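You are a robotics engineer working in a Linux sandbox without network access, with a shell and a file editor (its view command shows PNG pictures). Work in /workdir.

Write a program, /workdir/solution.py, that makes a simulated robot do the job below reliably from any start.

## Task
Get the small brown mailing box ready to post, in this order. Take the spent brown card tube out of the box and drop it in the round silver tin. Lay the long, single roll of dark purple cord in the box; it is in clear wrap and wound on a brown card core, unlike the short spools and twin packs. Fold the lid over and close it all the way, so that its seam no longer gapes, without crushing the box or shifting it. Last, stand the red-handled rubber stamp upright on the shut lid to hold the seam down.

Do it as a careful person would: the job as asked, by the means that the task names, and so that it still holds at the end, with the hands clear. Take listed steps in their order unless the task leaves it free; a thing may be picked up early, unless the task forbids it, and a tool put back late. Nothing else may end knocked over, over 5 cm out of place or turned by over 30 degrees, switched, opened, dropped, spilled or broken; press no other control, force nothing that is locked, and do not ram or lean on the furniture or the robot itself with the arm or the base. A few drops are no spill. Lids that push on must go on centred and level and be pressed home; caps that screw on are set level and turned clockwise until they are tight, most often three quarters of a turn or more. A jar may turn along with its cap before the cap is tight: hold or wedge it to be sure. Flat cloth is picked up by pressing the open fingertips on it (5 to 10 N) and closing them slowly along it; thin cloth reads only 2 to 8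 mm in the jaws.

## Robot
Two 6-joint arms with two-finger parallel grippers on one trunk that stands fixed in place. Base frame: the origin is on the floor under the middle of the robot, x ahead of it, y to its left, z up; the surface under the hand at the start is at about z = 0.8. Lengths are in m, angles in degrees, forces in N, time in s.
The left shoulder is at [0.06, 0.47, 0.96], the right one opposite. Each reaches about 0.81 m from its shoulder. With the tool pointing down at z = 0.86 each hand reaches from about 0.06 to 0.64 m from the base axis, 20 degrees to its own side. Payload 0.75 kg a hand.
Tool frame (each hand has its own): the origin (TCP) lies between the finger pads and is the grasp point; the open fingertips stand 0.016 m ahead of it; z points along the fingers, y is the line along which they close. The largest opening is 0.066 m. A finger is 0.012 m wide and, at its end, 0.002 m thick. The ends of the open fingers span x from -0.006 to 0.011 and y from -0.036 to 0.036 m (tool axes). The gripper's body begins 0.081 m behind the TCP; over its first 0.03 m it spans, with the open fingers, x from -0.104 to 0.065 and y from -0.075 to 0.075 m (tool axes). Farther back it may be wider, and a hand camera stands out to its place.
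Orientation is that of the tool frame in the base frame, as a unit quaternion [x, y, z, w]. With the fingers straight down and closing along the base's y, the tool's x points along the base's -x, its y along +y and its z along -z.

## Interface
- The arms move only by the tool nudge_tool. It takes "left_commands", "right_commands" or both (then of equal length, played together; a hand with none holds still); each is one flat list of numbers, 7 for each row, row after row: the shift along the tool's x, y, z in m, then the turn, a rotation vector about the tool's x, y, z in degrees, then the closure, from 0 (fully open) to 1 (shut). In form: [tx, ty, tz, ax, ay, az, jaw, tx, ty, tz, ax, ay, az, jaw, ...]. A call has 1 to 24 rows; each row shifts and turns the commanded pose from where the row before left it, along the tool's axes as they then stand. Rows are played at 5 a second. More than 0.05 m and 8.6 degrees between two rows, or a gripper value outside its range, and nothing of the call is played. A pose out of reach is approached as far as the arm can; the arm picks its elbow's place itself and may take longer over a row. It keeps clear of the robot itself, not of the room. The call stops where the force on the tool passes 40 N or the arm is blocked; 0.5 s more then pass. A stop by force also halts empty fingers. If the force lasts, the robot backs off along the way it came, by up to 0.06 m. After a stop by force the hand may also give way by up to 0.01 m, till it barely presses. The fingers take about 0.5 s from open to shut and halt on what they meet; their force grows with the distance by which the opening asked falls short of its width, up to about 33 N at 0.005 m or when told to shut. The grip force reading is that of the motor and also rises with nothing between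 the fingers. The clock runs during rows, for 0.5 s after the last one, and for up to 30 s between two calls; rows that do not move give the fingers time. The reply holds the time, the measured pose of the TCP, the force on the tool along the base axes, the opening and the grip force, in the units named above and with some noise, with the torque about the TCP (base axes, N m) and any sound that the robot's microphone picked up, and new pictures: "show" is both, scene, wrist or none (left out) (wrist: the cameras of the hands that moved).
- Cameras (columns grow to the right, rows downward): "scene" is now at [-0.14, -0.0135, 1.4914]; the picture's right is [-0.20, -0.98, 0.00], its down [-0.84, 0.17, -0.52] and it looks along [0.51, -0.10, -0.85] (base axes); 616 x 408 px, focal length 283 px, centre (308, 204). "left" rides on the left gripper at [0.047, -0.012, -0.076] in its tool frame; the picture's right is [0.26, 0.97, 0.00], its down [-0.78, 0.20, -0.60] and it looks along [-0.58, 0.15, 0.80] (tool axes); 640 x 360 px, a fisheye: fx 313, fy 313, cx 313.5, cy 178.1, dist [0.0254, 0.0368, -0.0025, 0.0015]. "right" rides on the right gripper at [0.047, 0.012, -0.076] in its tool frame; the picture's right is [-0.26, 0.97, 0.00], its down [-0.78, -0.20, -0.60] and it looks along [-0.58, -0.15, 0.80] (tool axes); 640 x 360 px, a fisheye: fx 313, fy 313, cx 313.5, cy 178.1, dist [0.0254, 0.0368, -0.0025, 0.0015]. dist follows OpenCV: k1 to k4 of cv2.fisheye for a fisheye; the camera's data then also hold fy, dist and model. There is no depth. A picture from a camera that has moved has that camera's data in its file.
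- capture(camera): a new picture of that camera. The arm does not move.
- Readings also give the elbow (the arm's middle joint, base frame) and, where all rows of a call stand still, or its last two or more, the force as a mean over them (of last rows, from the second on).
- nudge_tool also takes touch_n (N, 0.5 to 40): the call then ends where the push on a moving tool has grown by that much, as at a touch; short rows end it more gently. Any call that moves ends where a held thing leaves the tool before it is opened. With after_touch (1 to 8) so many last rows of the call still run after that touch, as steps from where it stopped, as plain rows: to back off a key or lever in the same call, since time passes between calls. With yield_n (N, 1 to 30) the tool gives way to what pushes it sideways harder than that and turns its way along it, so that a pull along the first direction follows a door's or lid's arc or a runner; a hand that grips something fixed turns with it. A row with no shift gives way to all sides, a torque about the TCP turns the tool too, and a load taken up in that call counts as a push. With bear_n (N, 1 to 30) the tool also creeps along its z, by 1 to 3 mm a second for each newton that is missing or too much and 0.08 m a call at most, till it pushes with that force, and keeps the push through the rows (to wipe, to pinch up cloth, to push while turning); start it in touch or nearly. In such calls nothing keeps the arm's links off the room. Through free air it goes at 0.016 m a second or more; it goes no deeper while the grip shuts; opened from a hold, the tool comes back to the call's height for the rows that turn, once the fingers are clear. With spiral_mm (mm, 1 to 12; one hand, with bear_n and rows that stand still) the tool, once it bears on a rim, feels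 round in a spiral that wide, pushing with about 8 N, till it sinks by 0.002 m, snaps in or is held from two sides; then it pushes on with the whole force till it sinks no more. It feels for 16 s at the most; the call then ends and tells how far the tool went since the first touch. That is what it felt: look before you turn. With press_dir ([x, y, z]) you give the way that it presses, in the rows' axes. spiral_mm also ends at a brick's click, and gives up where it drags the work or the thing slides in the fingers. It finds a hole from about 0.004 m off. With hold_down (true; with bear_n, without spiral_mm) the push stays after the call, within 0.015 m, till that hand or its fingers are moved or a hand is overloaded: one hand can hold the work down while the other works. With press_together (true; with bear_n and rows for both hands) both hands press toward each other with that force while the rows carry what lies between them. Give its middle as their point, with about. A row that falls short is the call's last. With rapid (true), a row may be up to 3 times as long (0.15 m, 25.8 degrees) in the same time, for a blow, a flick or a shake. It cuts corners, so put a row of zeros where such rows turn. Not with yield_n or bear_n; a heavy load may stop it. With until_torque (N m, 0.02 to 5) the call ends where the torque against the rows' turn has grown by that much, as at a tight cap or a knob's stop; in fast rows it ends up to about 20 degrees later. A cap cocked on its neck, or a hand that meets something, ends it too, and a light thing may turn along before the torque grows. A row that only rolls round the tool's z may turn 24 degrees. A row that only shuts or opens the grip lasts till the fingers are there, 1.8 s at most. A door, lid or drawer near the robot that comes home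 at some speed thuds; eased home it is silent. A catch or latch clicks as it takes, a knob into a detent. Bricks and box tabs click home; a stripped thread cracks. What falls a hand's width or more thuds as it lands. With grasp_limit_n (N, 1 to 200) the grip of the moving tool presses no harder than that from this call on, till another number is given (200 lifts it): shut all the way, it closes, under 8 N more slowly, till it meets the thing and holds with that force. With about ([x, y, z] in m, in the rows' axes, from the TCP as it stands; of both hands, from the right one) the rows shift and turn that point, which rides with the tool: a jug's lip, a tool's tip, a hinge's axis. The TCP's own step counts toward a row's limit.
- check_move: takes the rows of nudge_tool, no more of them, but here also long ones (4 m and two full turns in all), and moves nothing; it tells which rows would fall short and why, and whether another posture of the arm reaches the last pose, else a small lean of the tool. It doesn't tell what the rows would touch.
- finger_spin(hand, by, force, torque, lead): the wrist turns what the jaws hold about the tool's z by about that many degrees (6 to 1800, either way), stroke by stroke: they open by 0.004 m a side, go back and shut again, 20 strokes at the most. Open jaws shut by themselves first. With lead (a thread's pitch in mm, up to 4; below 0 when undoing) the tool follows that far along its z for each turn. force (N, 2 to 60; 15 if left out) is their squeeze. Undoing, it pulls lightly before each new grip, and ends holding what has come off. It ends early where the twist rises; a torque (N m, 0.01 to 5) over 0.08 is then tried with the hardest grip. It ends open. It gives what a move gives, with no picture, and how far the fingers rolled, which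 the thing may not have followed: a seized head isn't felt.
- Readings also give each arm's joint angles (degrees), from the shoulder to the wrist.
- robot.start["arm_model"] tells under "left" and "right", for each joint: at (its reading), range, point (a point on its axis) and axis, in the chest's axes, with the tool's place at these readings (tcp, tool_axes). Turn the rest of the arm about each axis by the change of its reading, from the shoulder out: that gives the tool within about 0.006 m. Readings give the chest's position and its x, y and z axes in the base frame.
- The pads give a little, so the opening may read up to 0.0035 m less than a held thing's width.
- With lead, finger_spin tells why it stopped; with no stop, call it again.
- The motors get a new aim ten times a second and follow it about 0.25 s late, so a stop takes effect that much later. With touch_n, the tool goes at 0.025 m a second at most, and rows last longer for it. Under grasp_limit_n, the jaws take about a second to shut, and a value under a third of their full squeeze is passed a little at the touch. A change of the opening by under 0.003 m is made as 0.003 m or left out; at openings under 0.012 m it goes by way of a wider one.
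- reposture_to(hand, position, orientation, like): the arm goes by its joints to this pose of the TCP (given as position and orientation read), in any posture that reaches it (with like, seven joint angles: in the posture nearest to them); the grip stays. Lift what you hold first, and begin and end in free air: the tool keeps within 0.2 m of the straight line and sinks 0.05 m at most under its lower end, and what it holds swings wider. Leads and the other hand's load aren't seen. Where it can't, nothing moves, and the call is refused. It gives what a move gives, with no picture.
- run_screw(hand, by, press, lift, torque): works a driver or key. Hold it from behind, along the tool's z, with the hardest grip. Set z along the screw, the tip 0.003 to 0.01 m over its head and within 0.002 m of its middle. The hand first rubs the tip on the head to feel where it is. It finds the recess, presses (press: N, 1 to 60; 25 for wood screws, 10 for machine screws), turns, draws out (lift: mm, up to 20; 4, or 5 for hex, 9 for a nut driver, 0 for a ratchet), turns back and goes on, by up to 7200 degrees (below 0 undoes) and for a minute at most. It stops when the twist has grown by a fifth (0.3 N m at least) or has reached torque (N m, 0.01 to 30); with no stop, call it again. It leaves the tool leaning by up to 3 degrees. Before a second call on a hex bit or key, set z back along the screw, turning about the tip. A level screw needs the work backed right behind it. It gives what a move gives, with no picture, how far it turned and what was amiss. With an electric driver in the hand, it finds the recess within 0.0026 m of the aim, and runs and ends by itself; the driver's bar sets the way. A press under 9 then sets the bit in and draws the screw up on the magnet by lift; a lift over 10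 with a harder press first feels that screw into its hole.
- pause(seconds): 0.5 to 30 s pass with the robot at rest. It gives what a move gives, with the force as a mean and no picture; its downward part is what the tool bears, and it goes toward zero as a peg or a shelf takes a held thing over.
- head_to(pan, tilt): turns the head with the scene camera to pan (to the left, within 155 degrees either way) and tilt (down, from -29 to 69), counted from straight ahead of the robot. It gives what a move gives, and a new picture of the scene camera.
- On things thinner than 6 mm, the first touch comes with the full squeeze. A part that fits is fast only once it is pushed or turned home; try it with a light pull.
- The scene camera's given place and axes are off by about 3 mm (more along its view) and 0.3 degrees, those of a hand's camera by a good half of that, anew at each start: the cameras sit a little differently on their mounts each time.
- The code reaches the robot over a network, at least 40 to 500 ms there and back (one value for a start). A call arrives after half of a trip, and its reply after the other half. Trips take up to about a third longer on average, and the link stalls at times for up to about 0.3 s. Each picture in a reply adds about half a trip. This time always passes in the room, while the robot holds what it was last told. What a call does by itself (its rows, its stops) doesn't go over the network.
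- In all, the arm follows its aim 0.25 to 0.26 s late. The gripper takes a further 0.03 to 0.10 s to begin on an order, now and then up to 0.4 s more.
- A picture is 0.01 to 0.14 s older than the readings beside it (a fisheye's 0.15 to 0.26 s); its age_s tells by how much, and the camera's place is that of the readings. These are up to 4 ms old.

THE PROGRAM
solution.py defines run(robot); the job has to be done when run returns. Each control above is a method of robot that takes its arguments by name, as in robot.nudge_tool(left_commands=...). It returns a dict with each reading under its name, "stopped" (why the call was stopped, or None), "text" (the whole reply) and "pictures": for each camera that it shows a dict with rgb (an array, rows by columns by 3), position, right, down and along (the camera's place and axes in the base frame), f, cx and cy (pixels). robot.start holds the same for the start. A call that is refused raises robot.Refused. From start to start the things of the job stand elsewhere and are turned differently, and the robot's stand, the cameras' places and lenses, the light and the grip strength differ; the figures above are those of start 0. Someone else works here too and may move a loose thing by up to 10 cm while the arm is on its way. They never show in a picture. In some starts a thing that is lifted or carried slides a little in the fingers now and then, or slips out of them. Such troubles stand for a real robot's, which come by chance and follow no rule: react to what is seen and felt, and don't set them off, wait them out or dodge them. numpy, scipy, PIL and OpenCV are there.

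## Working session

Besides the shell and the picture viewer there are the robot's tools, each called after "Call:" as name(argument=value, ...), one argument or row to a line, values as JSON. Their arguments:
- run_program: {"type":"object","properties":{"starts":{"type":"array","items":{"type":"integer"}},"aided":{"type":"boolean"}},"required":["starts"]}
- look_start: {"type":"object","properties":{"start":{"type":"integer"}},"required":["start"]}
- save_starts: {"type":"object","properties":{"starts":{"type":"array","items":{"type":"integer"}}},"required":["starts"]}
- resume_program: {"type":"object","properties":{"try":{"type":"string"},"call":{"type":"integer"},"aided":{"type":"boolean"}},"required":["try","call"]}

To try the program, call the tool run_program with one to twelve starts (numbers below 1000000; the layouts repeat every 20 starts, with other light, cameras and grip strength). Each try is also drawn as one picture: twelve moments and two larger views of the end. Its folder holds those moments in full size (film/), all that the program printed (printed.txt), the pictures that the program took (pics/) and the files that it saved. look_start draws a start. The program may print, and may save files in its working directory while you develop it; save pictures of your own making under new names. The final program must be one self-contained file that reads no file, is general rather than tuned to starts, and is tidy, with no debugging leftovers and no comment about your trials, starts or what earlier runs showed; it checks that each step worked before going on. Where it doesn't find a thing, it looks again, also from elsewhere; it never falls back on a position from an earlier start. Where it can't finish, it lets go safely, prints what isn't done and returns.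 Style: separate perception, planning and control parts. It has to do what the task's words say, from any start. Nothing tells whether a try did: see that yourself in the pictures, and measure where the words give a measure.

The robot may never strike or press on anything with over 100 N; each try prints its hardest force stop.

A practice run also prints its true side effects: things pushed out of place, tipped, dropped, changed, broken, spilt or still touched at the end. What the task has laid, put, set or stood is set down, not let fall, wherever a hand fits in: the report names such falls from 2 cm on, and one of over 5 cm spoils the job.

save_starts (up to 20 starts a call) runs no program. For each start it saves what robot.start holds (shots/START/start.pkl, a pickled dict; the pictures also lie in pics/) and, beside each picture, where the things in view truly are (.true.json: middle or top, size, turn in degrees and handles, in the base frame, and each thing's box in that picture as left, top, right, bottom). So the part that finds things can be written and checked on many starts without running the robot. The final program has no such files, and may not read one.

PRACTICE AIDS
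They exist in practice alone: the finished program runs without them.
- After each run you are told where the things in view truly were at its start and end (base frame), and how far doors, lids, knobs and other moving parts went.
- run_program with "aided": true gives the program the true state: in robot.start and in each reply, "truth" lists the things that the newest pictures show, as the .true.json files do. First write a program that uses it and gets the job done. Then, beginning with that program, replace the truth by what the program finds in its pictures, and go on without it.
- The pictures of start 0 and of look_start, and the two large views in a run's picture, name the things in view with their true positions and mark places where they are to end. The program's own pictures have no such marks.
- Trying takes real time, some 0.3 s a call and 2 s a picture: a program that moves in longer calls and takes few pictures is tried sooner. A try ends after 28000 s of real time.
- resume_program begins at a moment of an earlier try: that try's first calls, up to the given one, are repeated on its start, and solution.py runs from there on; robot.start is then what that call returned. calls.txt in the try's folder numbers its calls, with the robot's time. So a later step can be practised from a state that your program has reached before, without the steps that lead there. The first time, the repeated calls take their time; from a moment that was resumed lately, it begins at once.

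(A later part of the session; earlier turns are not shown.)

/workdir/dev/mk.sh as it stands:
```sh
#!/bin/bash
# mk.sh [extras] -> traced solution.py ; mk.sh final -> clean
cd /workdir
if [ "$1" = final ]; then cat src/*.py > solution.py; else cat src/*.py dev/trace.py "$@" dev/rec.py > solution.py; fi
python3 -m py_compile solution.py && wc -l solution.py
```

View /workdir/dev/m.png

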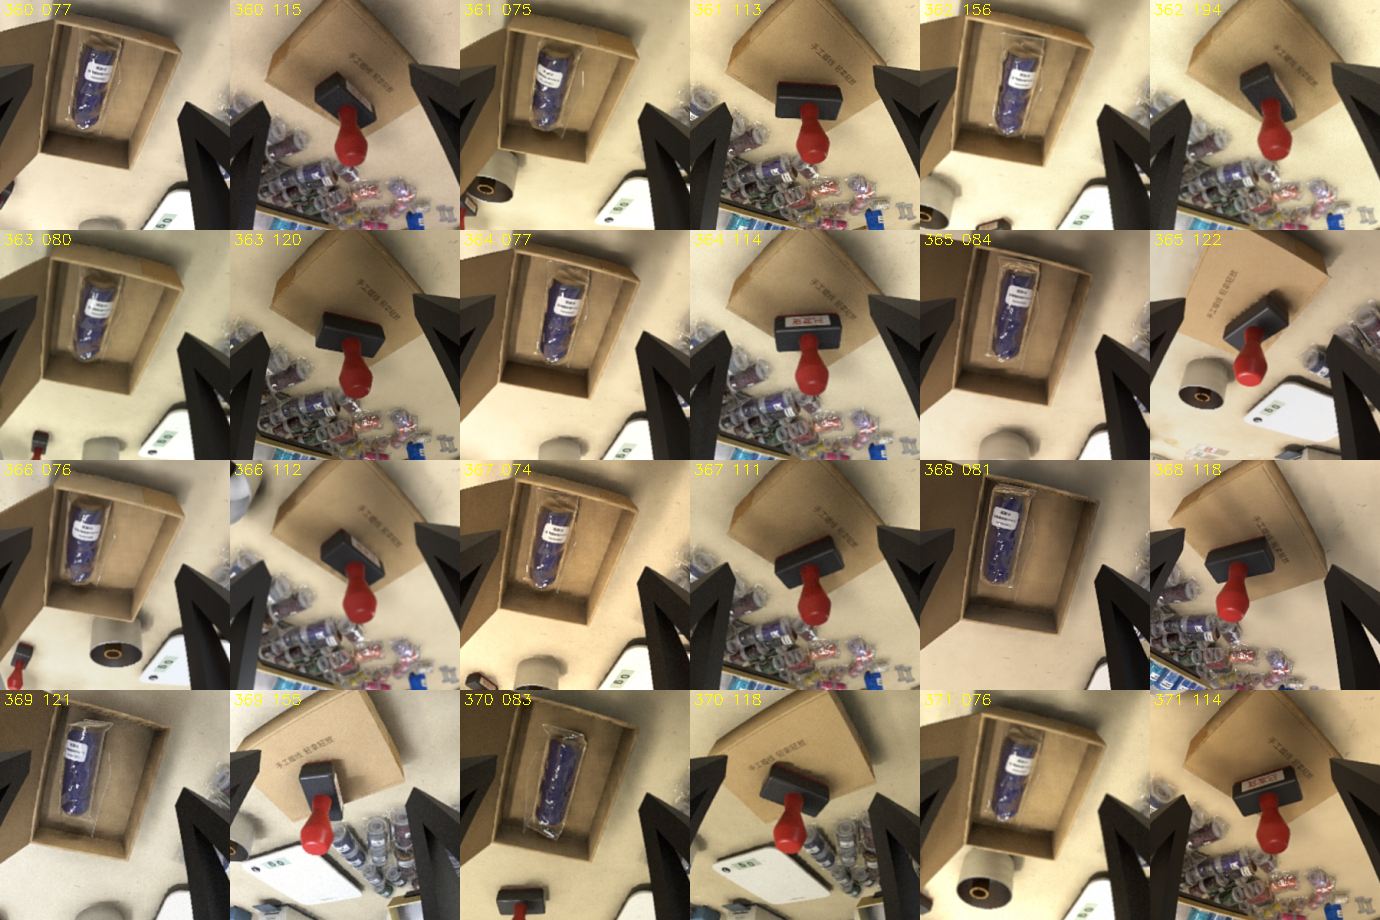

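```bash
cd /workdir; cat src/00_head.py src/10_things.py src/20_see.py; wc -l src/*.py
```

```text
"""Pack a mailing box: card tube into the tin, cord roll into the box, lid shut, stamp on top.

Perception fits the outlines of the things' shapes to the pictures, which also gives the error
of each hand's pose readings. Planning picks poses and routes that are in reach and clear of the
things. Control plays them on the soft arms. The job ties these together and checks every step.
Lengths are in metres and angles in degrees; a pose is a pair (position, rotation matrix).
"""
import copy
import functools
import itertools
from collections import namedtuple

import cv2
import numpy as np
from scipy.optimize import least_squares
from scipy.spatial.transform import Rotation

# ======================================================================== geometry

TABLE = 0.8
WORK_AREA = np.array([[0.17, -0.55], [0.58, 0.55]])
STOCK_LINE = 0.515    # beyond this x, the bench is heaped with other spools and packs
UP = np.array([0.0, 0.0, 1.0])


def rotation(vector):
    return cv2.Rodrigues(np.radians(vector, dtype=float))[0]


def turn(axes, angles):
    """Turns about the named axes, each as the turns before it have left it."""
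    return functools.reduce(np.matmul, [rotation([angle * (axis == name) for name in "XYZ"])
                                        for axis, angle in zip(axes, angles)])


def rotation_vector(matrix):
    return Rotation.from_matrix(matrix).as_rotvec(degrees=True)


def unit(vectors):
    return vectors / (np.linalg.norm(vectors, axis=-1, keepdims=True) + 1e-12)


def bearing(vector):
    return np.degrees(np.arctan2(vector[1], vector[0]))


def swing(start, end):
    """The least rotation that takes one direction to another, or an array of such."""
    angle = np.arccos((start * end).sum(-1, keepdims=True).clip(-1, 1))
    return Rotation.from_rotvec(unit(np.cross(start, end)) * angle).as_matrix()


def degrees_between(axes, other):
    return np.linalg.norm(rotation_vector(axes.T @ other))


def attitude(yaw, lean=0.0, side=0.0):
    """Tool axes with the fingers down, then tipped ahead by lean and to the left by side."""
    return turn("ZYX", [yaw, -lean, side]) @ np.diag([-1.0, 1.0, -1.0])


def moved(pose, shift):
    return pose[0] + shift, pose[1]


def placed(pose, points):
    return pose[0] + np.asarray(points) @ pose[1].T


def inverse(pose):
    return -pose[0] @ pose[1], pose[1].T


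def chained(outer, inner):
    """The pose of what has the inner pose in the frame of the outer one."""
    return placed(outer, inner[0]), outer[1] @ inner[1]


def between(start, end, step, degrees):
    """Poses on the straight way to end, at most step and degrees apart; start is left out."""
    shift, twist = end[0] - start[0], rotation_vector(start[1].T @ end[1])
    count = int(max(1, np.ceil(np.linalg.norm(shift) / step), np.ceil(np.linalg.norm(twist) / degrees)))
    return [(start[0] + shift * k / count, start[1] @ rotation(twist * k / count)) for k in range(1, count + 1)]


def thinned(poses, step, degrees):
    """As few of the closely spaced poses as keeps them at most step and degrees apart; the first is left out."""
    kept = poses[:1]
    for pose, following in zip(poses[1:], poses[2:]):
        if len(between(kept[-1], following, step, degrees)) > 1:
            kept.append(pose)
    return kept[1:] + poses[-1:]


def cuboid(xs, ys, zs):
    return np.array(list(itertools.product(xs, ys, zs)), float)


def edge_points(corners, count):
    """Points on the lines between all pairs of corners."""
    return np.concatenate([np.linspace(a, b, count) for a, b in itertools.combinations(corners, 2)])


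def grid(reach, step):
    """Offsets on a square grid, up to reach from its middle."""
    line = np.arange(-(reach // step), reach // step + 1) * step
    points = np.stack(np.meshgrid(line, line), -1).reshape(-1, 2)
    return points[np.linalg.norm(points, axis=1) <= reach + step / 2]


def lathe(profile, count=32):
    """Points of a body of revolution about z, from (radius, height) pairs."""
    angles = np.linspace(0, 2 * np.pi, count, endpoint=False)
    return np.array([[r * np.cos(a), r * np.sin(a), z] for r, z in profile for a in angles])


# ======================================================================== the things

# A tone is a weighted sum of the logarithms of red, green and blue. It is higher inside a part
# than around it, by about 1 across a clear edge, whatever the exposure and the colour cast.
KRAFT = np.array([0.9, 0.0, -1.0]) / 0.3
DEEP_BROWN = np.array([0.75, 0.0, -1.0]) / 0.3
RED = np.array([1.0, -1.0, 0.0]) / 0.7
DARK = np.array([-1.0, -1.0, -1.0]) / 2.0
DARK_PURPLE = np.array([-0.72, -0.72, 0.65]) / 0.45
BLUE = np.array([0.0, -1.0, 1.0]) / 0.33
MAGENTA = np.array([1.0, -2.0, 1.0]) / 0.33
STEEL = np.array([-1.0, 0.0, 0.85]) / 0.25
SHADE = np.array([-1.0, -1.0, -1.0]) / 0.7

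# A convex part: its corner points, its tone, and the thing's other parts that hide its outline.
# A flat one shows only from the side that it faces.
Part = namedtuple("Part", "points tone hidden_by faces", defaults=((), None))
# A cuboid between two opposite corners, which are given in the frame of its pose.
Block = namedtuple("Block", "pose low high")


def block_corners(block):
    return placed(block.pose, cuboid(*zip(block.low, block.high)))


def ledge(front, right, low, high):
    """A block on the bench that reaches from that x and y on, between two heights over its top."""
    return Block((TABLE * UP, np.eye(3)), (front, right, low), (1, 1, high))


def lying(height, yaws, spin=0.0, dip=0.0):
    """Stances with the thing's z level or dipping, one for each yaw."""
    return [(height, turn("ZYZ", [yaw, 90 + dip, spin])) for yaw in yaws]


class Thing:
    """A known shape. Its state is its position and a rotation vector that is added to its axes;
    spread tells how far off each of these numbers may be."""

    NAME, PARTS = "", ()
    STANCES = ()          # the ways in which it can rest: the height of its origin, and its axes
    PERCHES = ()          # and those in which it needs a wall to rest on or against
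    SPREAD = (0.01, 0.01, 0.0005, 0.5, 0.5, 15)     # of its state, once it is roughly found
    STEP = 0.004          # the spacing of the places at which it is looked for
    HUES = ()             # tones that its first part must show against what lies around it
    GRAIN = 0.0           # finer detail than this only disturbs the fit of its outline

    def __init__(self, position=np.zeros(3), axes=np.eye(3)):
        self.state, self.axes = np.r_[position, 0.0, 0.0, 0.0], axes
        self.spread = np.zeros(6)

    def at(self, position, axes):
        """A copy in another pose."""
        other = copy.deepcopy(self)
        other.state[:6], other.axes = np.r_[position, 0.0, 0.0, 0.0], axes
        return other

    def pose(self, state=None):
        state = self.state if state is None else state
        return state[:3].copy(), rotation(state[3:6]) @ self.axes

    def corners(self, state=None):
        pose = self.pose(state)
        return [placed(pose, part.points) for part in self.PARTS]

    def middle(self):
        corners = np.concatenate(self.corners())
        return (corners.min(0) + corners.max(0)) / 2

    def blocks(self):
        """Blocks that hold all of the thing's matter."""
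        return [Block(self.pose(), part.points.min(0), part.points.max(0)) for part in self.PARTS
                if part.faces is None]


class Box(Thing):
    """Its x runs from the hinge to the seam; the lid's angle is a seventh number of its state."""

    NAME, STEP, SPREAD = "mailing box", 0.008, Thing.SPREAD + (10,)
    DEPTH, WIDTH, HEIGHT, FLOOR, WALL = 0.104, 0.14, 0.042, 0.004, 0.003
    HINGE = np.array([-DEPTH / 2, 0.0, HEIGHT + 0.001])
    PARTS = (Part(cuboid((-DEPTH / 2, DEPTH / 2), (-WIDTH / 2, WIDTH / 2), (0, HEIGHT)), KRAFT, (1, 2)),
             Part(cuboid((0, 0.1075), (-WIDTH / 2, WIDTH / 2), (-0.001, 0.001)), KRAFT, (0, 2)),
             Part(cuboid((0.1055, 0.1075), (-0.059, 0.059), (-0.02, 0)), KRAFT, (0, 1)))
    STANCES = [(0.0, turn("Z", [yaw])) for yaw in range(-84, 85, 12)]

    def __init__(self, position=np.zeros(3), axes=np.eye(3), angle=110.0):
        super().__init__(position, axes)
        self.state, self.spread = np.r_[self.state, angle], np.zeros(7)

    @property
    def angle(self):
        return self.state[6]

    def opened(self, angle):
        return Box(*self.pose(), angle)

    def lid(self, state=None):
        """The lid's frame: at the hinge, x along the lid and z out of its top."""
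        state = self.state if state is None else state
        return chained(self.pose(state), (self.HINGE, rotation([0, -state[6], 0])))

    def corners(self, state=None):
        frames = self.pose(state), self.lid(state), self.lid(state)
        return [placed(frame, part.points) for frame, part in zip(frames, self.PARTS)]

    def middle(self):
        return placed(self.pose(), UP * self.HEIGHT / 2)

    def inset(self, points):
        """How far inside the walls the points lie, seen from above."""
        local = abs(placed(inverse(self.pose()), points))
        return np.minimum(self.DEPTH / 2 - local[..., 0], self.WIDTH / 2 - local[..., 1]) - self.WALL

    def blocks(self):
        x, y, z, wall = self.DEPTH / 2, self.WIDTH / 2, self.HEIGHT, self.WALL
        walls = [((-x, -y, 0), (wall - x, y, z)), ((x - wall, -y, 0), (x, y, z)),
                 ((-x, -y, 0), (x, wall - y, z)), ((-x, y - wall, 0), (x, y, z))]
        return ([Block(self.pose(), *ends) for ends in walls]
                + [Block(self.lid(), part.points.min(0), part.points.max(0)) for part in self.PARTS[1:]])


class Tin(Thing):
    NAME, RADIUS, HEIGHT, FLOOR = "tin", 0.036, 0.05, 0.004
    PARTS = (Part(lathe([(RADIUS - 0.001, HEIGHT)]), STEEL),
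             Part(lathe([(RADIUS, 0), (RADIUS, HEIGHT)]), SHADE))
    STANCES, SPREAD = [(0.0, np.eye(3))], (0.01, 0.01, 0.0005, 0, 0, 0)

    def inset(self, points):
        return self.RADIUS - 0.002 - np.linalg.norm(points[..., :2] - self.state[:2], axis=-1)

    def blocks(self):
        return [Block((self.state[:3], turn("Z", [angle])), (self.RADIUS - 0.002, -0.01, 0),
                      (self.RADIUS, 0.01, self.HEIGHT)) for angle in range(0, 360, 30)]


class Portable(Thing):
    """A thing that is round about its z where the fingers take it."""

    SPINE, BALL = (), 0.0115          # the middles and the radius of balls that fill it
    SOLID = slice(None)   # those of the balls that no wall can be in
    OPENINGS = (0.0, 0.0)   # of the fingers as they come to it: in the open, and by a wall
    SQUEEZE = 0.0         # in newtons
    WIDTH = 0.0           # what the opening reads with it in the fingers
    WIDTHS = (0.0, 0.0)   # and the least and the most that it may read
    SLACK = 0.012         # how much the fingers open to let go of it
    SKEW = 4.0            # how far the fingers may have to turn it as they close
    GRIPS = cuboid([0], [0], (0, 0.006, 0.011))     # how far along, beside and short of its handle they may close
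    LEAN = -10            # of the hand that looks for it on the bench
    PITCHES = (0, -15, 15, -35, 35)   # turns in the fingers that are tried when it is looked at there
    flat = True           # False while it may lie on edge

    def handle(self):
        """Where to take it, in its own frame."""
        return np.zeros(3)

    def centre(self):
        """The point that then comes to lie midway between the fingers."""
        return self.handle()

    def insecurity(self, tools):
        """What it costs that it may turn in fingers that come to it with each of these axes."""
        return 0.0

    def balls(self):
        return placed(self.pose(), self.SPINE)

    def stops(self):
        """Stances in which it may be put down on the way: its first one, and its present one turned round."""
        position, axes = self.pose()
        height = position[2] - np.concatenate(self.corners())[:, 2].min()
        return self.STANCES[:1] + [(height, turn("Z", [yaw]) @ axes) for yaw in (0, 70, -70) if abs(axes[2, 2]) < 0.5]


class Tube(Portable):
    NAME, RADIUS, LENGTH = "card tube", 0.0115, 0.042
    PARTS = (Part(lathe([(RADIUS, -LENGTH / 2), (RADIUS, LENGTH / 2)]), DEEP_BROWN),
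             Part(lathe([(RADIUS - 0.002, LENGTH / 2)]), SHADE, faces=UP),
             Part(lathe([(RADIUS - 0.002, -LENGTH / 2)]), SHADE, faces=-UP))
    STANCES = [(LENGTH / 2, np.eye(3))] + lying(RADIUS, range(0, 180, 20))
    PERCHES = lying(0.021, range(0, 360, 24), dip=35) + lying(0.0238, range(0, 360, 30), dip=60)
    SPINE = np.outer([-0.0095, 0, 0.0095], UP)
    OPENINGS, SQUEEZE, WIDTH, WIDTHS = (0.048, 0.038), 6.0, 0.023, (0.012, 0.03)

    @property
    def SKEW(self):
        return 4.0 + 21.0 * abs(self.pose()[1][2, 2])

    def handle(self):
        return UP * 0.012 * self.pose()[1][2, 2]


class Roll(Portable):
    """Its wrap is longer at one end, and has a stiff fin that would keep the lid open if it stood up.

    It is known to lie flat if its label shows on top. Its x is then up, its y points to the fin,
    and its z to the label's end, where the wrap is shorter.
    """

    NAME, RADIUS, LENGTH, GRAIN = "roll of cord", 0.0152, 0.086, 0.0014
    PARTS = (Part(lathe([(0.011, -LENGTH / 2), (RADIUS, -0.037), (RADIUS, 0.037), (0.011, LENGTH / 2)]),
                  DARK_PURPLE),)
    HUES = (BLUE, MAGENTA)
    STANCES = lying(RADIUS, range(0, 180, 12))
    PERCHES = (lying(0.021, range(0, 180, 12)) + lying(RADIUS + Box.HEIGHT - Box.FLOOR / 2, range(0, 180, 12))
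               + lying(0.033, range(0, 360, 12), dip=-23) + lying(0.04, range(0, 360, 12), dip=-35)
               + lying(0.043, range(0, 360, 12), dip=-46))
    SPINE, SOLID = np.outer(np.linspace(-0.038, 0.038, 17), UP), slice(2, -2)
    WRAP = np.array([0.018, 0.018, 0.054])
    OPENINGS, SQUEEZE, WIDTH, WIDTHS, SLACK = (0.066, 0.054), 28.0, 0.043, (0.02, 0.052), 0.007
    GRIPS = cuboid((0, -0.018, 0.018, -0.03, 0.03), (0, -0.007, 0.007, -0.013, 0.013), (0.005, 0.009))
    PITCHES = ()          # from so close, the glare on the wrap hides its ends
    FIN, TAIL = np.array([0, 0.013, 0]), np.array([0, 0, -0.011])     # how far the wrap reaches and is shifted
    ON_EDGE = 0.034       # if the fingers close further on it, the fin isn't between them
    LABEL = cuboid([RADIUS], np.arange(-0.003, 0.007, 0.001), np.arange(0.014, 0.029, 0.001))
    LABEL_RIM = cuboid([0.012], [-0.0094], np.arange(0.014, 0.029, 0.001))     # shows cord if the fin droops
    flat, drooping = False, False

    def handle(self):
        return self.flat * self.FIN / 6      # one finger is to meet the fin first, and to raise it off the bench

    def centre(self):
        return self.flat * self.FIN / 2

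    def insecurity(self, tools):
        """A drooping fin slides off its finger unless the fingers close along its slope."""
        return self.drooping * 24 * abs(tools[:, :, 2] @ self.pose()[1][:, 1] + np.sin(np.radians(8)))

    def blocks(self):
< truncated lines 347-391 >
....balls(), thing.pose()[1][:, 2]
        gaps, further = (self.wall_gaps(balls + step * axis) - thing.BALL for step in (0, 0.002))
        propped = (gaps < 0.01) & (abs(further - gaps) > 0.0005)      # a wall that runs alongside bears nothing
        borne = propped | (balls[:, 2] - self.floor(balls, type(thing)) - thing.BALL < 0.01)
        reach = (balls - balls.mean(0))[borne, :2] @ axis[:2]
        return gaps[thing.SOLID].min() > -0.003 and (reach < 0.003).any() and (reach > -0.003).any()

    def opening(self, thing):
        """How wide the fingers are to be open as they come to the thing."""
        return thing.OPENINGS[int(self.wall_gaps(placed(thing.pose(), thing.handle())) < 0.055)]

    def wall_gaps(self, points):
        """How far the points are from the walls of the box and the tin."""
        gaps = np.full(np.shape(points)[:-1], np.inf)
        for container in self.others(Tube, Roll, Stamp):
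            aside, above = abs(container.inset(points) + 0.0015) - 0.0015, points[..., 2] - TABLE - container.HEIGHT
            gaps = np.minimum(gaps, np.hypot(aside.clip(0), above.clip(0)))
        return gaps

    def floor(self, points, kind):
        """The height at which a thing of that kind would come to rest under each point."""
        heights = np.full(np.shape(points)[:-1], TABLE)
        if issubclass(kind, Portable):
            if Box in self:
                top = Box.FLOOR if self[Box].angle > 30 else Box.HEIGHT + 0.002
                heights = np.where(self[Box].inset(points) > 0, TABLE + top, heights)
            if Tin in self:
                heights = np.where(self[Tin].inset(points) > 0, TABLE + Tin.FLOOR, heights)
        return heights


# ======================================================================== perception

BLADE = np.array([[x, y, z] for x, thick, z in ((-0.002, 0.002, 0.017), (0.007, 0.002, 0.017),
                                                (-0.012, 0.022, -0.06), (0.023, 0.022, -0.04)) for y in (0, thick)])
ROOT = cuboid((-0.006, 0.028), (0, 0.023), (-0.08, -0.046))


def finger_points(width):
    """Points all over each convex piece of the two fingers, in the tool frame."""
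    return [(edge_points(corners, 5) + [0, width / 2, 0]) * [1, sign, 1]
            for corners in (BLADE, ROOT) for sign in (1, -1)]


def screened(eye, points, blocks):
    """Whether one of the blocks stands between the eye and each point."""
    hidden = np.zeros(len(points), bool)
    for pose, low, high in blocks:
        start, rays = placed(inverse(pose), eye), (points - eye) @ pose[1] + 1e-12
        near, far = (low - start) / rays, (high - start) / rays
        enter, leave = np.minimum(near, far).max(1), np.maximum(near, far).min(1)
        hidden |= (0 < enter) & (enter < leave) & (enter < 0.98)
    return hidden


class View:
    """A picture, its camera, and the blocks that hide things in it.

    error (a rotation vector and a shift) has to be added to the camera's given pose; spread
    tells how far off each of its numbers may be.
    """

    def __init__(self, picture):
        self.colour = cv2.GaussianBlur(picture["rgb"].astype(np.float32), (0, 0), 0.7)
        self.logs = np.log(self.colour + 8)
        self.axes = Rotation.from_matrix(np.array([picture[k] for k in ("right", "down", "along")]).T).as_matrix()
        self.position = np.array(picture["position"], float)
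        self.focal, self.centre = picture["f"], np.array([picture["cx"], picture["cy"]]) - 0.5
        self.fisheye = picture.get("dist")
        self.error, self.spread, self.screens = np.zeros(6), np.zeros(6), []
        self.open = np.zeros(self.logs.shape[:2], np.uint8)
        self.open[3:-3, 3:-3] = 1

    def camera(self, error=None):
        error = self.error if error is None else error
        return self.position + error[3:], rotation(error[:3]) @ self.axes

    def doubts(self, error):
        """What speaks against an error beyond its spread, as residuals."""
        return []

    def project(self, points, error=None):
        position, axes = self.camera(error)
        local = (points - position) @ axes
        if self.fisheye is None:
            return self.centre + self.focal * local[..., :2] / np.maximum(local[..., 2:], 1e-3)
        radius = np.linalg.norm(local[..., :2], axis=-1, keepdims=True) + 1e-12
        angle = np.arctan2(radius, local[..., 2:])
        bend = 1 + sum(k * np.minimum(angle, 1.5) ** (2 * i + 2) for i, k in enumerate(self.fisheye))
        return self.centre + self.focal * angle * bend * local[..., :2] / radius

    def suited_to(self, thing, others=()):
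        """A copy that is no finer than the thing's grain, and in which the others hide what is behind them."""
        view = copy.copy(self)
        view.screens = [block for other in others for block in other.blocks()]
        scale = np.linalg.norm(thing.middle() - self.camera()[0]) / max(self.focal * thing.GRAIN, 1e-9)
        if scale < 1:
            colour, unhidden = (cv2.resize(image.astype(np.float32), None, None, scale, scale, cv2.INTER_AREA)
                                for image in (self.colour, self.open))
            view.colour, view.open = cv2.GaussianBlur(colour, (0, 0), 0.7), np.uint8(unhidden > 0.99)
            view.logs = np.log(view.colour + 8)
            view.focal, view.centre = self.focal * scale, (self.centre + 0.5) * scale - 0.5
        return view

    def pixels_per_metre(self, point):
        return self.focal / np.linalg.norm(point - self.camera()[0])

    def hull(self, points):
        return cv2.convexHull(np.round(self.project(points)).clip(-5000, 5000).astype(np.int32))

    def hide(self, points, margin):
        """Leave out the part of the picture that a convex body covers."""
        cv2.fillConvexPoly(self.open, self.hull(points), 0)
        cv2.polylines(self.open, [self.hull(points)], True, 0, 2 * margin)

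    @staticmethod
    def sample(image, pixels):
        """The image's values at an array of pixel places."""
        count = pixels.size // 2
        rows = np.resize(pixels.astype(np.float32), (count // 256 + 1, 256, 2))
        values = cv2.remap(image, rows, None, cv2.INTER_LINEAR, borderMode=cv2.BORDER_REPLICATE)
        return values.reshape(-1, *image.shape[2:])[:count].reshape(pixels.shape[:-1] + image.shape[2:])

    def sees(self, pixels):
        return self.sample(self.open, pixels) > 0


class HandView(View):
    """A picture of a hand's camera; its error is what has to be added to the six joint readings."""

    def __init__(self, picture, kinematics, reading, offsets, width):
        super().__init__(picture)
        self.picture, self.kinematics, self.joints = picture, kinematics, kinematics.joints(reading)
        self.mount = chained(inverse(reading), (self.position, self.axes))
        self.error, self.height = offsets.copy(), reading[0][2]
        for points in finger_points(width):
            self.hide(placed(self.tool(), points), 9)

    def tool(self, error=None):
        return self.kinematics.pose(self.joints + (self.error if error is None else error))

    def camera(self, error=None):
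        return chained(self.tool(error), self.mount)

    def doubts(self, error):
        """A picture tells the hand's height poorly, while its reading is nearly right."""
        return [(self.tool(error)[0][2] - self.height) / 0.002]

    def from_tool(self):
        """The same picture, with the tool's frame in place of the base frame."""
        view = View(self.picture)
        (view.position, view.axes), view.open = self.mount, self.open
        return view


class Outline:
    """Points along a thing's outline in a view, each tied to two corners of its shape."""

    def __init__(self, view, thing, spacing=3.0):
        self.thing = thing
        eye, axes = view.camera()
        corners = thing.corners()
        ahead = unit(unit(np.concatenate(corners) - eye).mean(0))
        across = unit(np.cross(ahead, axes[:, 1]))
        frame = np.array([across, np.cross(ahead, across), ahead]).T

        def flatten(points):
            local = (points - eye) @ frame
            return (local[:, :2] / np.maximum(local[:, 2:], 1e-3) * view.focal).astype(np.float32)

        flats = [flatten(points) for points in corners]
        hulls = [cv2.convexHull(flat, returnPoints=False).ravel() for flat in flats]
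        pieces, offset = [], 0
        for index, (part, points, hull) in enumerate(zip(thing.PARTS, corners, hulls)):
            a, b = hull, np.roll(hull, -1)
            pixels = view.project(points).clip(-1000, 2000)
            ends = np.r_[0, np.cumsum(np.linalg.norm(pixels[b] - pixels[a], axis=1) + 1e-6)]
            count = int(ends[-1] / spacing) + 3
            places = (np.arange(count) + 0.5) * ends[-1] / count
            edge = np.searchsorted(ends, places) - 1
            a, b, along = a[edge], b[edge], (places - ends[edge]) / np.diff(ends)[edge]
            outward = unit(flats[index][b] - flats[index][a])[:, ::-1] * [1, -1]
            flat = flatten(points[a] + along[:, None] * (points[b] - points[a])) + 2 * outward
            shown = np.full(count, part.faces is None or thing.pose()[1] @ part.faces @ ahead < -0.25)
            for other in part.hidden_by:
                ring = flats[other][hulls[other]]
                shown &= [cv2.pointPolygonTest(ring, point, False) < 0 for point in flat.tolist()]
            pieces.append((offset + a[shown], offset + b[shown], along[shown, None], np.full(shown.sum(), index)))
            offset += len(points)
        self.first, self.second, self.share, self.parts = map(np.concatenate, zip(*pieces))
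        self.tones = np.array([part.tone for part in thing.PARTS], np.float32)[self.parts]
        points = self.points()
        self.pixels, self.clear = view.project(points), ~screened(eye, points, view.screens)
        self.normals = unit(view.project(self.points(slide=0.01)) - self.pixels)[:, ::-1] * [1, -1]

    def points(self, state=None, slide=0.0):
        corners = np.concatenate(self.thing.corners(state))
        return corners[self.first] + (self.share + slide) * (corners[self.second] - corners[self.first])

    def scores(self, view, shifts, gap):
        """The mean fall of the tone across the outline, for each shift of it in the picture."""
        pixels = self.pixels + shifts[:, None]
        inner, outer = pixels - gap * self.normals, pixels + gap * self.normals
        falls = np.einsum("snc,nc->sn", view.sample(view.logs, inner) - view.sample(view.logs, outer), self.tones)
        return (np.clip(falls, -0.3, 1) * (view.sees(inner) & view.sees(outer) & self.clear)).mean(1)

    def find_edges(self, view, reach):
        """For each point: how far out along its normal the picture has the edge, and how clearly."""
        offsets = np.arange(-reach - 3, reach + 3.01, 0.5)
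        pixels = self.pixels[:, None] + offsets[:, None] * self.normals[:, None]
        tone = np.einsum("nkc,nc->nk", view.sample(view.logs, pixels), self.tones)
        shown = view.sees(pixels) & self.clear[:, None]
        falls = ((tone[:, :-6] - tone[:, 6:]) * (shown[:, :-6] & shown[:, 6:]))[:, 3:-3]
        best = (np.sqrt(falls.clip(0)) * np.exp(-0.5 * (offsets[6:-6] / (reach + 1)) ** 2)).argmax(1)
        rows = np.arange(len(best))[:, None]
        colour = view.sample(view.colour, pixels)[rows, best[:, None] + np.arange(2, 11)]
        slopes = np.einsum("nkc,nc->nk", np.diff(colour, axis=1), colour[:, -1] - colour[:, 0]).clip(0) ** 2
        middle = (slopes * np.arange(-1.75, 2, 0.5)).sum(1) / (slopes.sum(1) + 1e-9)
        return offsets[best + 6] + middle, falls[rows[:, 0], best].clip(0, 1)


def softened(gaps, softness):
    """Residuals whose squares add up to the Cauchy loss, so that stray edges count for little."""
    return np.sign(gaps) * softness * np.sqrt(np.log1p((gaps / softness) ** 2))


class Fit:
    """Moves a thing and a view's camera, each within its spread, till outline and picture agree."""

    def __init__(self, view, thing):
        self.view, self.thing = view, thing
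        self.priors = np.r_[view.error, thing.state]

    def adjust(self, outline, targets, weights, softness):
        spreads = np.r_[self.view.spread, self.thing.spread]
        free = spreads > 0

        def unpack(numbers):
            values = self.priors.copy()
            values[free] += numbers * spreads[free]
            return values[:6], values[6:]

        def misfit(numbers):
            error, state = unpack(numbers)
            gaps = ((self.view.project(outline.points(state), error) - targets) * outline.normals).sum(1)
            return np.r_[weights * softened(gaps, softness), numbers, self.view.doubts(error)]

        now = (np.r_[self.view.error, self.thing.state] - self.priors)[free] / spreads[free]
        self.view.error, self.thing.state = unpack(least_squares(misfit, now, max_nfev=12).x)

    def slide(self, reach):
        """Slide the whole outline, by up to reach at the thing, to where the picture shows it best."""
        outline = Outline(self.view, self.thing, 5.0)
        reach *= self.view.pixels_per_metre(self.thing.middle())
        step = max(1.0, reach / 12)
        shifts = grid(reach, step)
        targets = outline.pixels + shifts[outline.scores(self.view, shifts, 1 + step).argmax()]
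        self.adjust(outline, targets, 0.3 * self.view.sees(targets), 10.0)

    def refine(self):
        """Pull the outline to the edges within an ever smaller reach; returns its support."""
        widest = np.clip(0.007 * self.view.pixels_per_metre(self.thing.middle()), 3, 10)
        for reach in np.round(np.geomspace(widest, 2, 5)):
            outline = Outline(self.view, self.thing)
            offsets, clearness = outline.find_edges(self.view, reach)
            weights = 2.5 * clearness * (clearness > 0.15) / np.sqrt(max(clearness.sum(), 20) / 20)
            self.adjust(outline, outline.pixels + offsets[:, None] * outline.normals, weights, reach / 4)
        return support(self.view, self.thing)


def exposure(view, thing):
    """The share of the outline of the thing's first part that nothing hides."""
    outline = Outline(view, thing)
    return np.mean((view.sees(outline.pixels) & outline.clear)[outline.parts == 0])


def support(view, thing):
    """The share of the visible outline that has an edge, with no part outweighing the others."""
    outline = Outline(view, thing)
    shown = view.sees(outline.pixels) & outline.clear
    slack = np.clip(0.0008 * view.pixels_per_metre(thing.middle()), 1.5, 3)
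    offsets, clearness = outline.find_edges(view, int(slack) + 1)
    counts = np.bincount(outline.parts)[outline.parts]
    weights = np.minimum(1, 0.25 * len(counts) / counts)
    met = (clearness > 0.25) & (abs(offsets) < slack) & shown
    return weights @ met / max(weights @ shown, 0.35 * weights.sum())


  117 src/00_head.py
  304 src/10_things.py
  257 src/20_see.py
  124 src/30_find.py
  389 src/40_plan.py
  173 src/50_control.py
  435 src/60_job.py
 1799 total
```

```bash
cd /workdir; bash dev/mk.sh final; cp solution.py dev/final_v4.py.txt; grep -nE "open\(|pickle|np\.save|imwrite|truth|TODO|debug" solution.py; grep -n "print(" solution.py; awk 'length>120' solution.py | wc -l; python3 -m pyflakes solution.py 2>&1 | head
```

```text
1799 solution.py
1798:            print(f"Stopped: {trouble}.")
1799:    print("Not done: " + "; ".join(name for name, _ in job.steps) + "." if job.steps else "The box is ready to post.")
0
python3.13: No module named pyflakes
```

```bash
cd /workdir; cat src/60_job.py
```

```text
# ======================================================================== the job

# How far the joints' offsets may be off: before any look, after one elsewhere, and after one close by.
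UNKNOWN = np.array([1.2, 1.2, 1.5, 2.0, 2.0, 3.0])
ROUGH = np.array([0.4, 0.4, 0.4, 1.0, 1.0, 1.0])
FINE = np.array([0.15, 0.15, 0.15, 0.3, 0.3, 0.3])
SEEN = 0.5            # the least rating of a sighting that is believed
SURE = 0.65           # and of one that says that the box or the tin has moved
SHUT = 2.2            # the most that the lid's angle may measure when it is shut
DANGLING = TABLE + 0.14      # at this height of the hand, a load clears the walls however it hangs


class Unfinished(Exception):
    """The job can't go on."""


def in_tin(bench):
    spot = np.r_[bench[Tin].state[:2], TABLE + Tin.FLOOR]
    return Goal(spot, None, np.outer([0.005, 0.011, 0.017, 0.035], UP), TABLE + Tin.HEIGHT, Tin)


def in_box(bench):
    """The hand goes in and out at a slant, to get under the flap of the open lid."""
    position, (ahead, across, _) = bench[Box].pose()[0], bench[Box].pose()[1].T
    return Goal(position + (Box.FLOOR + 0.002) * UP, np.outer([1, -1], across),
                np.outer(np.arange(-0.012, 0.007, 0.002), ahead), TABLE + Box.HEIGHT, Box, UP + 0.3 * ahead)


def on_lid(bench):
    spot = placed(bench[Box].opened(0).lid(), [0.069, 0, 0.001])
    return Goal(spot, UP[None], np.zeros((1, 3)), spot[2], Box)


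def arrived(bench, thing, goal):
    """Whether the thing rests, pointing as it should, in or on the goal's landmark."""
    corners, axis = np.concatenate(thing.corners()), thing.pose()[1][:, 2]
    if goal.rim > goal.spot[2]:
        return bench[goal.landmark].inset(corners).min() > -0.006 and corners[:, 2].max() < goal.rim + 0.003
    return np.linalg.norm((thing.middle() - goal.spot)[:2]) < 0.02 and (goal.ways @ axis).max() > 0.98


class Job:
    def __init__(self, robot):
        self.robot, self.bench, self.calibrations = robot, Bench(), {}
        self.arms = [Arm(robot, side) for side in ("left", "right")]
        self.steps = [("drop the card tube in the tin", lambda: self.deliver(Tube, in_tin)),
                      ("lay the roll of cord in the box", lambda: self.deliver(Roll, in_box)),
                      ("close the lid", self.shut_lid),
                      ("stand the stamp on the lid", lambda: self.deliver(Stamp, on_lid))]

    # ---------------------------------------------------------------- getting about

    def travel(self, arm, goal):
        """Go round the things to the pose. The roll goes in short legs, and no further once it is twisted."""
        for other in self.arms:
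            if other is not arm and goal is not arm.home:
                self.park(other)
        points, room = hand_points(arm.width(), arm.load), Room(self.bench.blocks(type(arm.load)) + Bench.STOCK)
        for _ in range(3):
            way = route(arm.kinematics, arm.pose(), goal, points, room, 0.015 if arm.load else 0.03)
            leg = 4 if isinstance(arm.load, Roll) else len(way)
            if all(arm.twisted() or arm.follow(way[first:first + leg]) for first in range(0, len(way), leg)):
                return
        raise Unfinished(f"the {arm.side} arm is blocked")

    def park(self, arm):
        if arm.distance(arm.home) > 0.06:
            self.travel(arm, arm.home)

    def nearest_arm(self, point):
        """The arm that holds something or else the one nearest to the point, and easy axes for its tool there."""
        arm = min(self.arms, key=lambda arm: (not arm.load, np.linalg.norm(point - arm.kinematics.shoulder)))
        return arm, attitude(bearing(point - arm.kinematics.shoulder), 15)

    # ---------------------------------------------------------------- looking

    def look_at(self, arm, point, tool, distance, spread):
        pose = viewpoint(arm, self.bench, point, tool, distance)
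        if pose:
            self.travel(arm, pose)
            if not arm.load:
                arm.grip(arm.OPEN)
        return self.look(arm, spread)

    def look(self, arm, spread):
        """The hand's view; it also shows where the hand's load is now."""
        view = arm.look(spread)
        if arm.load:
            sighting = find_in_hand(view, arm.load)
            if sighting.rating > 0.35:
                arm.load = sighting.thing
            self.bench[type(arm.load)] = arm.placed_load()
        return view

    def overview(self, pan=0, tilt=52):
        return View(self.robot.head_to(pan=pan, tilt=tilt)["pictures"]["scene"])

    def further_views(self, near, small):
        """Views from the head, unless the thing is small, and from the hands over all of the bench."""
        for pan, tilt in () if small else ((0, 52), (25, 42), (-25, 42)):
            for arm in self.arms:
                self.park(arm)
            yield self.overview(pan, tilt)
        spots = [near, *cuboid((0.28, 0.44), np.arange(-0.4, 0.41, 0.16), [TABLE + 0.02])]
        for spot in sorted(spots, key=lambda spot: np.linalg.norm(spot - near)):
            arm, tool = self.nearest_arm(spot)
            if not arm.load:
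                yield self.look_at(arm, spot, attitude(heading(tool), -10), 0.28, FINE)

    def search(self, kind):
        """Put the thing on the bench wherever it seems to be, and yield each time, till no view is left."""
        near = self.bench[kind].middle() if kind in self.bench else np.r_[WORK_AREA.mean(0), TABLE]
        for view in self.further_views(near, kind is Tube):
            sighting = find(view, self.bench, kind, near, 1.0)
            if sighting.rating > SEEN:
                self.bench[kind] = sighting.thing
                yield
        raise Unfinished(f"the {kind.NAME} is nowhere to be seen")

    def survey(self):
        for arm in self.arms:
            self.park(arm)
        view, middle = self.overview(), np.r_[WORK_AREA.mean(0), TABLE]
        for kind in (Box, Tin, Stamp, Roll):
            sighting = find(view, self.bench, kind, middle, 1.0)
            if sighting.rating > SEEN:
                self.bench[kind] = sighting.thing
            else:
                next(self.search(kind))
        self.bench[Tube] = Tube(placed(self.bench[Box].pose(), UP * (Box.FLOOR + Tube.LENGTH / 2)))

    def has_moved(self, kind):
        """Whether the head's camera finds the box or the tin in a new place; if so, the bench is updated."""
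        before = self.bench[kind]
        sighting = find(self.overview(), self.bench, kind, before.middle(), 0.03)
        shifted = np.linalg.norm(sighting.thing.corners()[0] - before.corners()[0], axis=1).max() > 0.006
        if sighting.rating < (SURE if shifted else SEEN):      # an arm may be in the way
            next(self.search(kind))
        elif shifted:
            self.bench[kind] = before.at(*sighting.thing.pose())
        return self.bench[kind] is not before

    def calibrate(self, arm):
        """Look at the box from the hand and from the head, which gives the arm's offsets and the lid's angle."""
        hints = self.search(Box)
        for _ in range(6):
            point, across = self.bench[Box].middle() + 0.015 * UP, self.bench[Box].pose()[1][:, 1] * -arm.home[0][1]
            view = self.look_at(arm, point, attitude(bearing(across), 20), 0.28, UNKNOWN)
            if self.has_moved(Box) and np.linalg.norm((self.bench[Box].middle() - point)[:2]) > 0.02:
                continue
            sighting = align(view, self.bench, Box, 0.03, (-8, -4, 0, 4, 8))
            if sighting.rating > SEEN:
                self.bench[Box] = self.bench[Box].opened(sighting.thing.angle)
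                arm.offsets = self.calibrations[arm] = sighting.error
                return
            next(hints)
        raise Unfinished("the mailing box can't be made out")

    def still_there(self, arm, view, kind, tolerance):
        """Whether the hand's view shows the thing about where it was; if so, it corrects the arm's offsets."""
        sighting = align(view, self.bench, kind, 0.015)
        there = sighting.rating > SEEN and np.linalg.norm(view.tool(sighting.error)[0] - view.tool()[0]) < tolerance
        if there:
            arm.offsets = view.error = sighting.error
        return there

    def in_place(self, arm, view, kind):
        """Whether the box or the tin is where it was, as the hand's view or else the head shows it."""
        if not self.still_there(arm, view, kind, 0.012):
            if self.has_moved(kind):
                return False
            self.still_there(arm, view, kind, 0.02)
        return True

    def inspect(self, arm, kind, tool):
        """Find a portable thing from close by; if it is far from where it was, look at it there once more."""
        hints, followed = self.search(kind), False
        while True:
            if arm not in self.calibrations:
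                self.calibrate(arm)
            arm.offsets = self.calibrations[arm]
            point = self.bench[kind].middle()
            holder = self.bench.holder(point)
            target = (point + self.bench[holder or kind].middle()) / 2
            view = self.look_at(arm, target, attitude(heading(tool), kind.LEAN), 0.23 if holder is Box else 0.19, ROUGH)
            if holder:
                self.in_place(arm, view, holder)
            view.spread = FINE / 3
            sighting = find(view, self.bench, kind, point, 0.13)
            if sighting.rating > SEEN:
                self.bench[kind] = read_label(view, sighting.thing) if kind is Roll else sighting.thing
                if followed or np.linalg.norm(sighting.thing.middle() - point) < 0.05:
                    return
                followed = True
            else:
                next(hints)
                arm, tool = self.nearest_arm(self.bench[kind].middle())

    # ---------------------------------------------------------------- handling

    def hover(self, arm, kind, pose, opening, tolerance):
        """Go short of the pose and look at the thing from there; returns whether it is still in its place."""
        if arm not in self.calibrations:
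            self.calibrate(arm)
        arm.offsets = self.calibrations[arm]
        arm.grip(opening)
        self.travel(arm, backed(pose, HOVER))
        arm.settle(backed(pose, HOVER), 0.004)
        return self.still_there(arm, self.look(arm, ROUGH), kind, tolerance)

    def pick(self, arm, kind, grasp, misses):
        """Take the thing; returns whether the fingers got it. After two misses it needn't show in the last look."""
        thing = self.bench[kind]
        if not self.hover(arm, kind, grasp, self.bench.opening(thing), 0.008 + 0.003 * misses) and misses < 2:
            return False
        if self.close_in(arm, grasp, thing):
            arm.grip(0, thing.SQUEEZE)
            if arm.holds(thing):
                arm.load, arm.taken_at = in_hand(arm.pose(), thing), arm.width()
                arm.rise(0.025)
                arm.offsets = self.calibrations[arm]
                return True
            arm.grip(self.bench.opening(thing))
        arm.go(backed(grasp, HOVER))
        return False

    def nudge(self, kind):
        """Push the thing into the open with a fingertip; returns whether a hand could get there."""
        plan = plan_nudge(self.arms, self.bench, self.bench[kind])
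        if not plan:
            return False
        arm, pose, shift = plan
        self.hover(arm, kind, pose, 0, 0.01)
        if arm.settle(backed(pose, 0.022)) and arm.go(moved(pose, 0.008 * UP), 0.004, free=False):
            arm.bear_down(0.002, 2)
            arm.push(shift + max(pose[0][2] - arm.pose()[0][2], 0) * UP)
        arm.rise(HOVER, -pose[1][:, 2])
        self.bench[kind] = self.bench[kind].at(*moved(self.bench[kind].pose(), shift / 2))
        return True

    def tip_over(self, arm):
        """Set the roll down in the open, and brush the fin of its wrap down with the tip of an open finger."""
        if not self.put_aside(arm) or self.bench[Roll].middle()[2] > TABLE + 2.5 * Roll.RADIUS:
            return      # it hung askew, so it has to be looked for first
        arm.grip(arm.OPEN)
        room, points, tool = Room(self.bench.blocks(Roll) + Bench.STOCK), hand_points(arm.OPEN), arm.pose()[1]
        tool = swing(tool[:, 1], unit(tool[:, 1] * [1, 1, 0])) @ tool
        start = np.r_[arm.pose()[0][:2], TABLE + 2.3 * Roll.RADIUS - lowest_tip(tool, arm.OPEN)], tool
        stroke = max(np.outer([0.08, -0.08], tool[:, 1]),
                     key=lambda stroke: room.clearance(moved(start, stroke), points) - 0.01 * stroke[0])
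        if room.clearance(moved(start, stroke), points) > 0.005 and arm.go(start) and arm.settle(start):
            arm.push(stroke)
        arm.rise(HOVER)
        self.bench[Roll] = self.bench[Roll].at(*moved(self.bench[Roll].pose(), stroke / 2))

    def close_in(self, arm, grasp, thing):
        """Bring the open fingers to the grasp; where that is low over the floor, they go down to touch it."""
        if not arm.settle(backed(grasp, HOVER / 2 + 0.005)):
            return False
        floor = float(self.bench.floor(thing.middle(), type(thing)))
        low = grasp[0][2] + lowest_tip(grasp[1], arm.width()) < floor + 0.012
        if low and (floor == TABLE or isinstance(thing, Roll)):
            return arm.go(moved(grasp, 0.008 * UP)) and arm.feel_floor(floor)
        return arm.settle(grasp)

    def put(self, arm, goal_on, tool):
        """Set the load down at the goal and let go of it; returns whether that could be done."""
        kind = type(arm.load)
        for _ in range(5):
            goal, room = goal_on(self.bench), Room(self.bench.blocks(kind))
            _, release = plan_release(arm, room, arm.load, goal, arm.span(), tool)
            if not release:
                return False
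            if kind is Roll:
                self.turn_load(arm, room, release[1])
            self.travel(arm, over_rim(release, arm.load, goal))
            if arm.twisted():
                return False
            view, tool = self.look(arm, ROUGH), release[1]
            if goal.landmark and not self.in_place(arm, view, goal.landmark):
                continue
            _, release = plan_release(arm, room, arm.load, goal, arm.span(), tool)
            if not release or degrees_between(tool, release[1]) > 12:
                continue
            if not goal.landmark:
                arm.settle(over_rim(release, arm.load, goal), 0.005)
                self.set_down(arm, UP)
                return True
            if self.lower(arm, release, goal):
                self.leave(arm, goal.rim - goal.spot[2] + 0.04, goal.exit)
                return True
        return False

    def leave(self, arm, height, way):
        """Let go of the load, and take the hand away from it."""
        self.bench[type(arm.load)] = arm.placed_load()
        arm.let_go()
        arm.rise(height, way)

    def set_down(self, arm, way=None):
        """Let the load down by feel on whatever is right under it; the hand leaves that way, or else backward."""
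        point = arm.placed_load().middle()
        arm.sink(point[2] - self.bench.floor(point, type(arm.load)))
        self.leave(arm, HOVER, -arm.pose()[1][:, 2] if way is None else way)

    def turn_load(self, arm, room, tool):
        """Turn a long load on the spot if there is room, so that it passes over the box's wall end on."""
        turned = arm.pose()[0], tool
        if (degrees_between(arm.pose()[1], tool) > 30 and arm.kinematics.strain(turned) < 12
                and not room.risk([turned], hand_points(arm.width(), arm.load), 0.015)):
            self.travel(arm, turned)

    def lower(self, arm, release, goal):
        """Bring the load down to the release; if it meets something on the way, go back up."""
        hover = over_rim(release, arm.load, goal)
        done = arm.settle(hover, 0.005) and arm.settle(moved(hover, -0.012 * goal.exit))
        if goal.rim > goal.spot[2]:
            done = done and arm.go(release, 0.005, free=False)
        elif done:
            arm.sink(arm.pose()[0][2] - release[0][2] + 0.002)
        if done and arm.pose()[0][2] - release[0][2] < 0.015:
            return True
        arm.go(hover)
        return False

    def put_aside(self, arm):
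        """Set the load down on a bare spot of the bench; returns False if that had to be done by feel alone."""
        thing = arm.placed_load()
        ways = np.array([sign * axes[:, 2] for _, axes in thing.STANCES for sign in (1, -1)])
        tilts = abs(ways[:, 2] - thing.axes[2, 2])
        spots = free_spots(self.bench, type(thing), thing.middle())
        for spot in spots:
            if self.put(arm, lambda bench: on_bench(spot, ways[tilts < tilts.min() + 0.01]), arm.pose()[1]):
                return True
        if spots and self.bench.holder(arm.pose()[0]):
            for spot in (arm.pose()[0], spots[0]):
                arm.go((np.r_[spot[:2], DANGLING], arm.pose()[1]), 0.015)
        self.set_down(arm)
        return False

    def note_slip(self, arm):
        """Expect the load on whatever is under the hand, and take the hand away; returns how far the load fell."""
        kind, point = type(arm.load), arm.placed_load().middle()
        height, axes = kind.STANCES[0]
        self.bench[kind], arm.load = kind(np.r_[point[:2], self.bench.floor(point, kind) + height], axes), None
        arm.rise(0.05)
        return point[2] - self.bench[kind].middle()[2]

    # ---------------------------------------------------------------- the steps

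    def deliver(self, kind, goal_on):
        """Bring a thing to its goal, from wherever it is or gets to, till a look shows it set down there."""
        room = Room(self.bench.blocks(kind))
        holds = plan_holds(self.arms, self.bench, room, self.bench[kind])
        plan = plan_transfer(holds, room, self.bench[kind], goal_on(self.bench))
        arm, tool = (plan.arm, plan.grasp[1]) if plan.arm else self.nearest_arm(self.bench[kind].middle())
        misses, fallen, upside_down = 0, False, False
        for tries in range(16):
            if tries and not arrived(self.bench, self.bench[kind], goal_on(self.bench)):
                for container in (Box, Tin):
                    self.has_moved(container)
            self.inspect(arm, kind, tool)
            thing, goal = self.bench[kind], goal_on(self.bench)
            there = arrived(self.bench, thing, goal)
            if there and (not fallen and (thing.flat or upside_down) or tries > 9):
                return
            plan = (plan_lift if there else plan_move)(self.arms, self.bench, thing, goal)
            if not plan.arm or misses > 2:
                if not self.nudge(kind) and not there:
                    break
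                misses, upside_down = 0, False
                continue
            arm, tool = plan.arm, plan.grasp[1]
            try:
                if not self.pick(arm, kind, plan.grasp, misses):
                    misses += 1
                    continue
                upside_down = not thing.flat and arm.taken_at > Roll.ON_EDGE
                misses, fallen, tool = 0, False, plan.release[1]
                if not (thing.flat or upside_down):
                    self.tip_over(arm)
                elif there:
                    self.set_down(arm)
                elif not self.put(arm, goal_on if plan.goal is goal else lambda bench: plan.goal, tool):
                    self.put_aside(arm)
            except Slipped:
                fallen, upside_down = self.note_slip(arm) > 0.035 and kind is not Tube, False
        raise Unfinished(f"the {kind.NAME} would not get to its place")

    def shut_lid(self):
        """Fold the lid over with a fingertip and press it home, till a look shows it shut."""
        for force in (4, 6, 8):
            arm, stroke = plan_fold(self.arms, self.bench)
            if not arm:
                raise Unfinished("no hand can get at the lid")
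            arm.grip(0, 5)
            self.travel(arm, stroke[0])
            if arm.follow(stroke, free=False):
                arm.bear_down(0.006, force)
            self.bench[Box] = self.bench[Box].opened(0)
            arm.rise(0.04)
            self.calibrate(arm)
            from_head = find(self.overview(), self.bench, Box, self.bench[Box].middle(), 0.01).thing
            if (self.bench[Box].angle + from_head.angle) / 2 < SHUT:
                return
        raise Unfinished("the lid would not shut")

    def do(self):
        self.survey()
        while self.steps:
            self.steps[0][1]()
            self.steps.pop(0)

    def withdraw(self):
        """Leave both hands empty and clear of the things."""
        for arm in self.arms:
            try:
                if arm.load:
                    self.put_aside(arm)
            except Slipped:
                self.note_slip(arm)
            except Unfinished:
                self.set_down(arm)
        for arm in self.arms:
            self.park(arm)


def run(robot):
    job = Job(robot)
    for stage in (job.do, job.withdraw):
        try:
            stage()
        except (Unfinished, Slipped, robot.Refused) as trouble:
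            print(f"Stopped: {trouble}.")
    print("Not done: " + "; ".join(name for name, _ in job.steps) + "." if job.steps else "The box is ready to post.")
```

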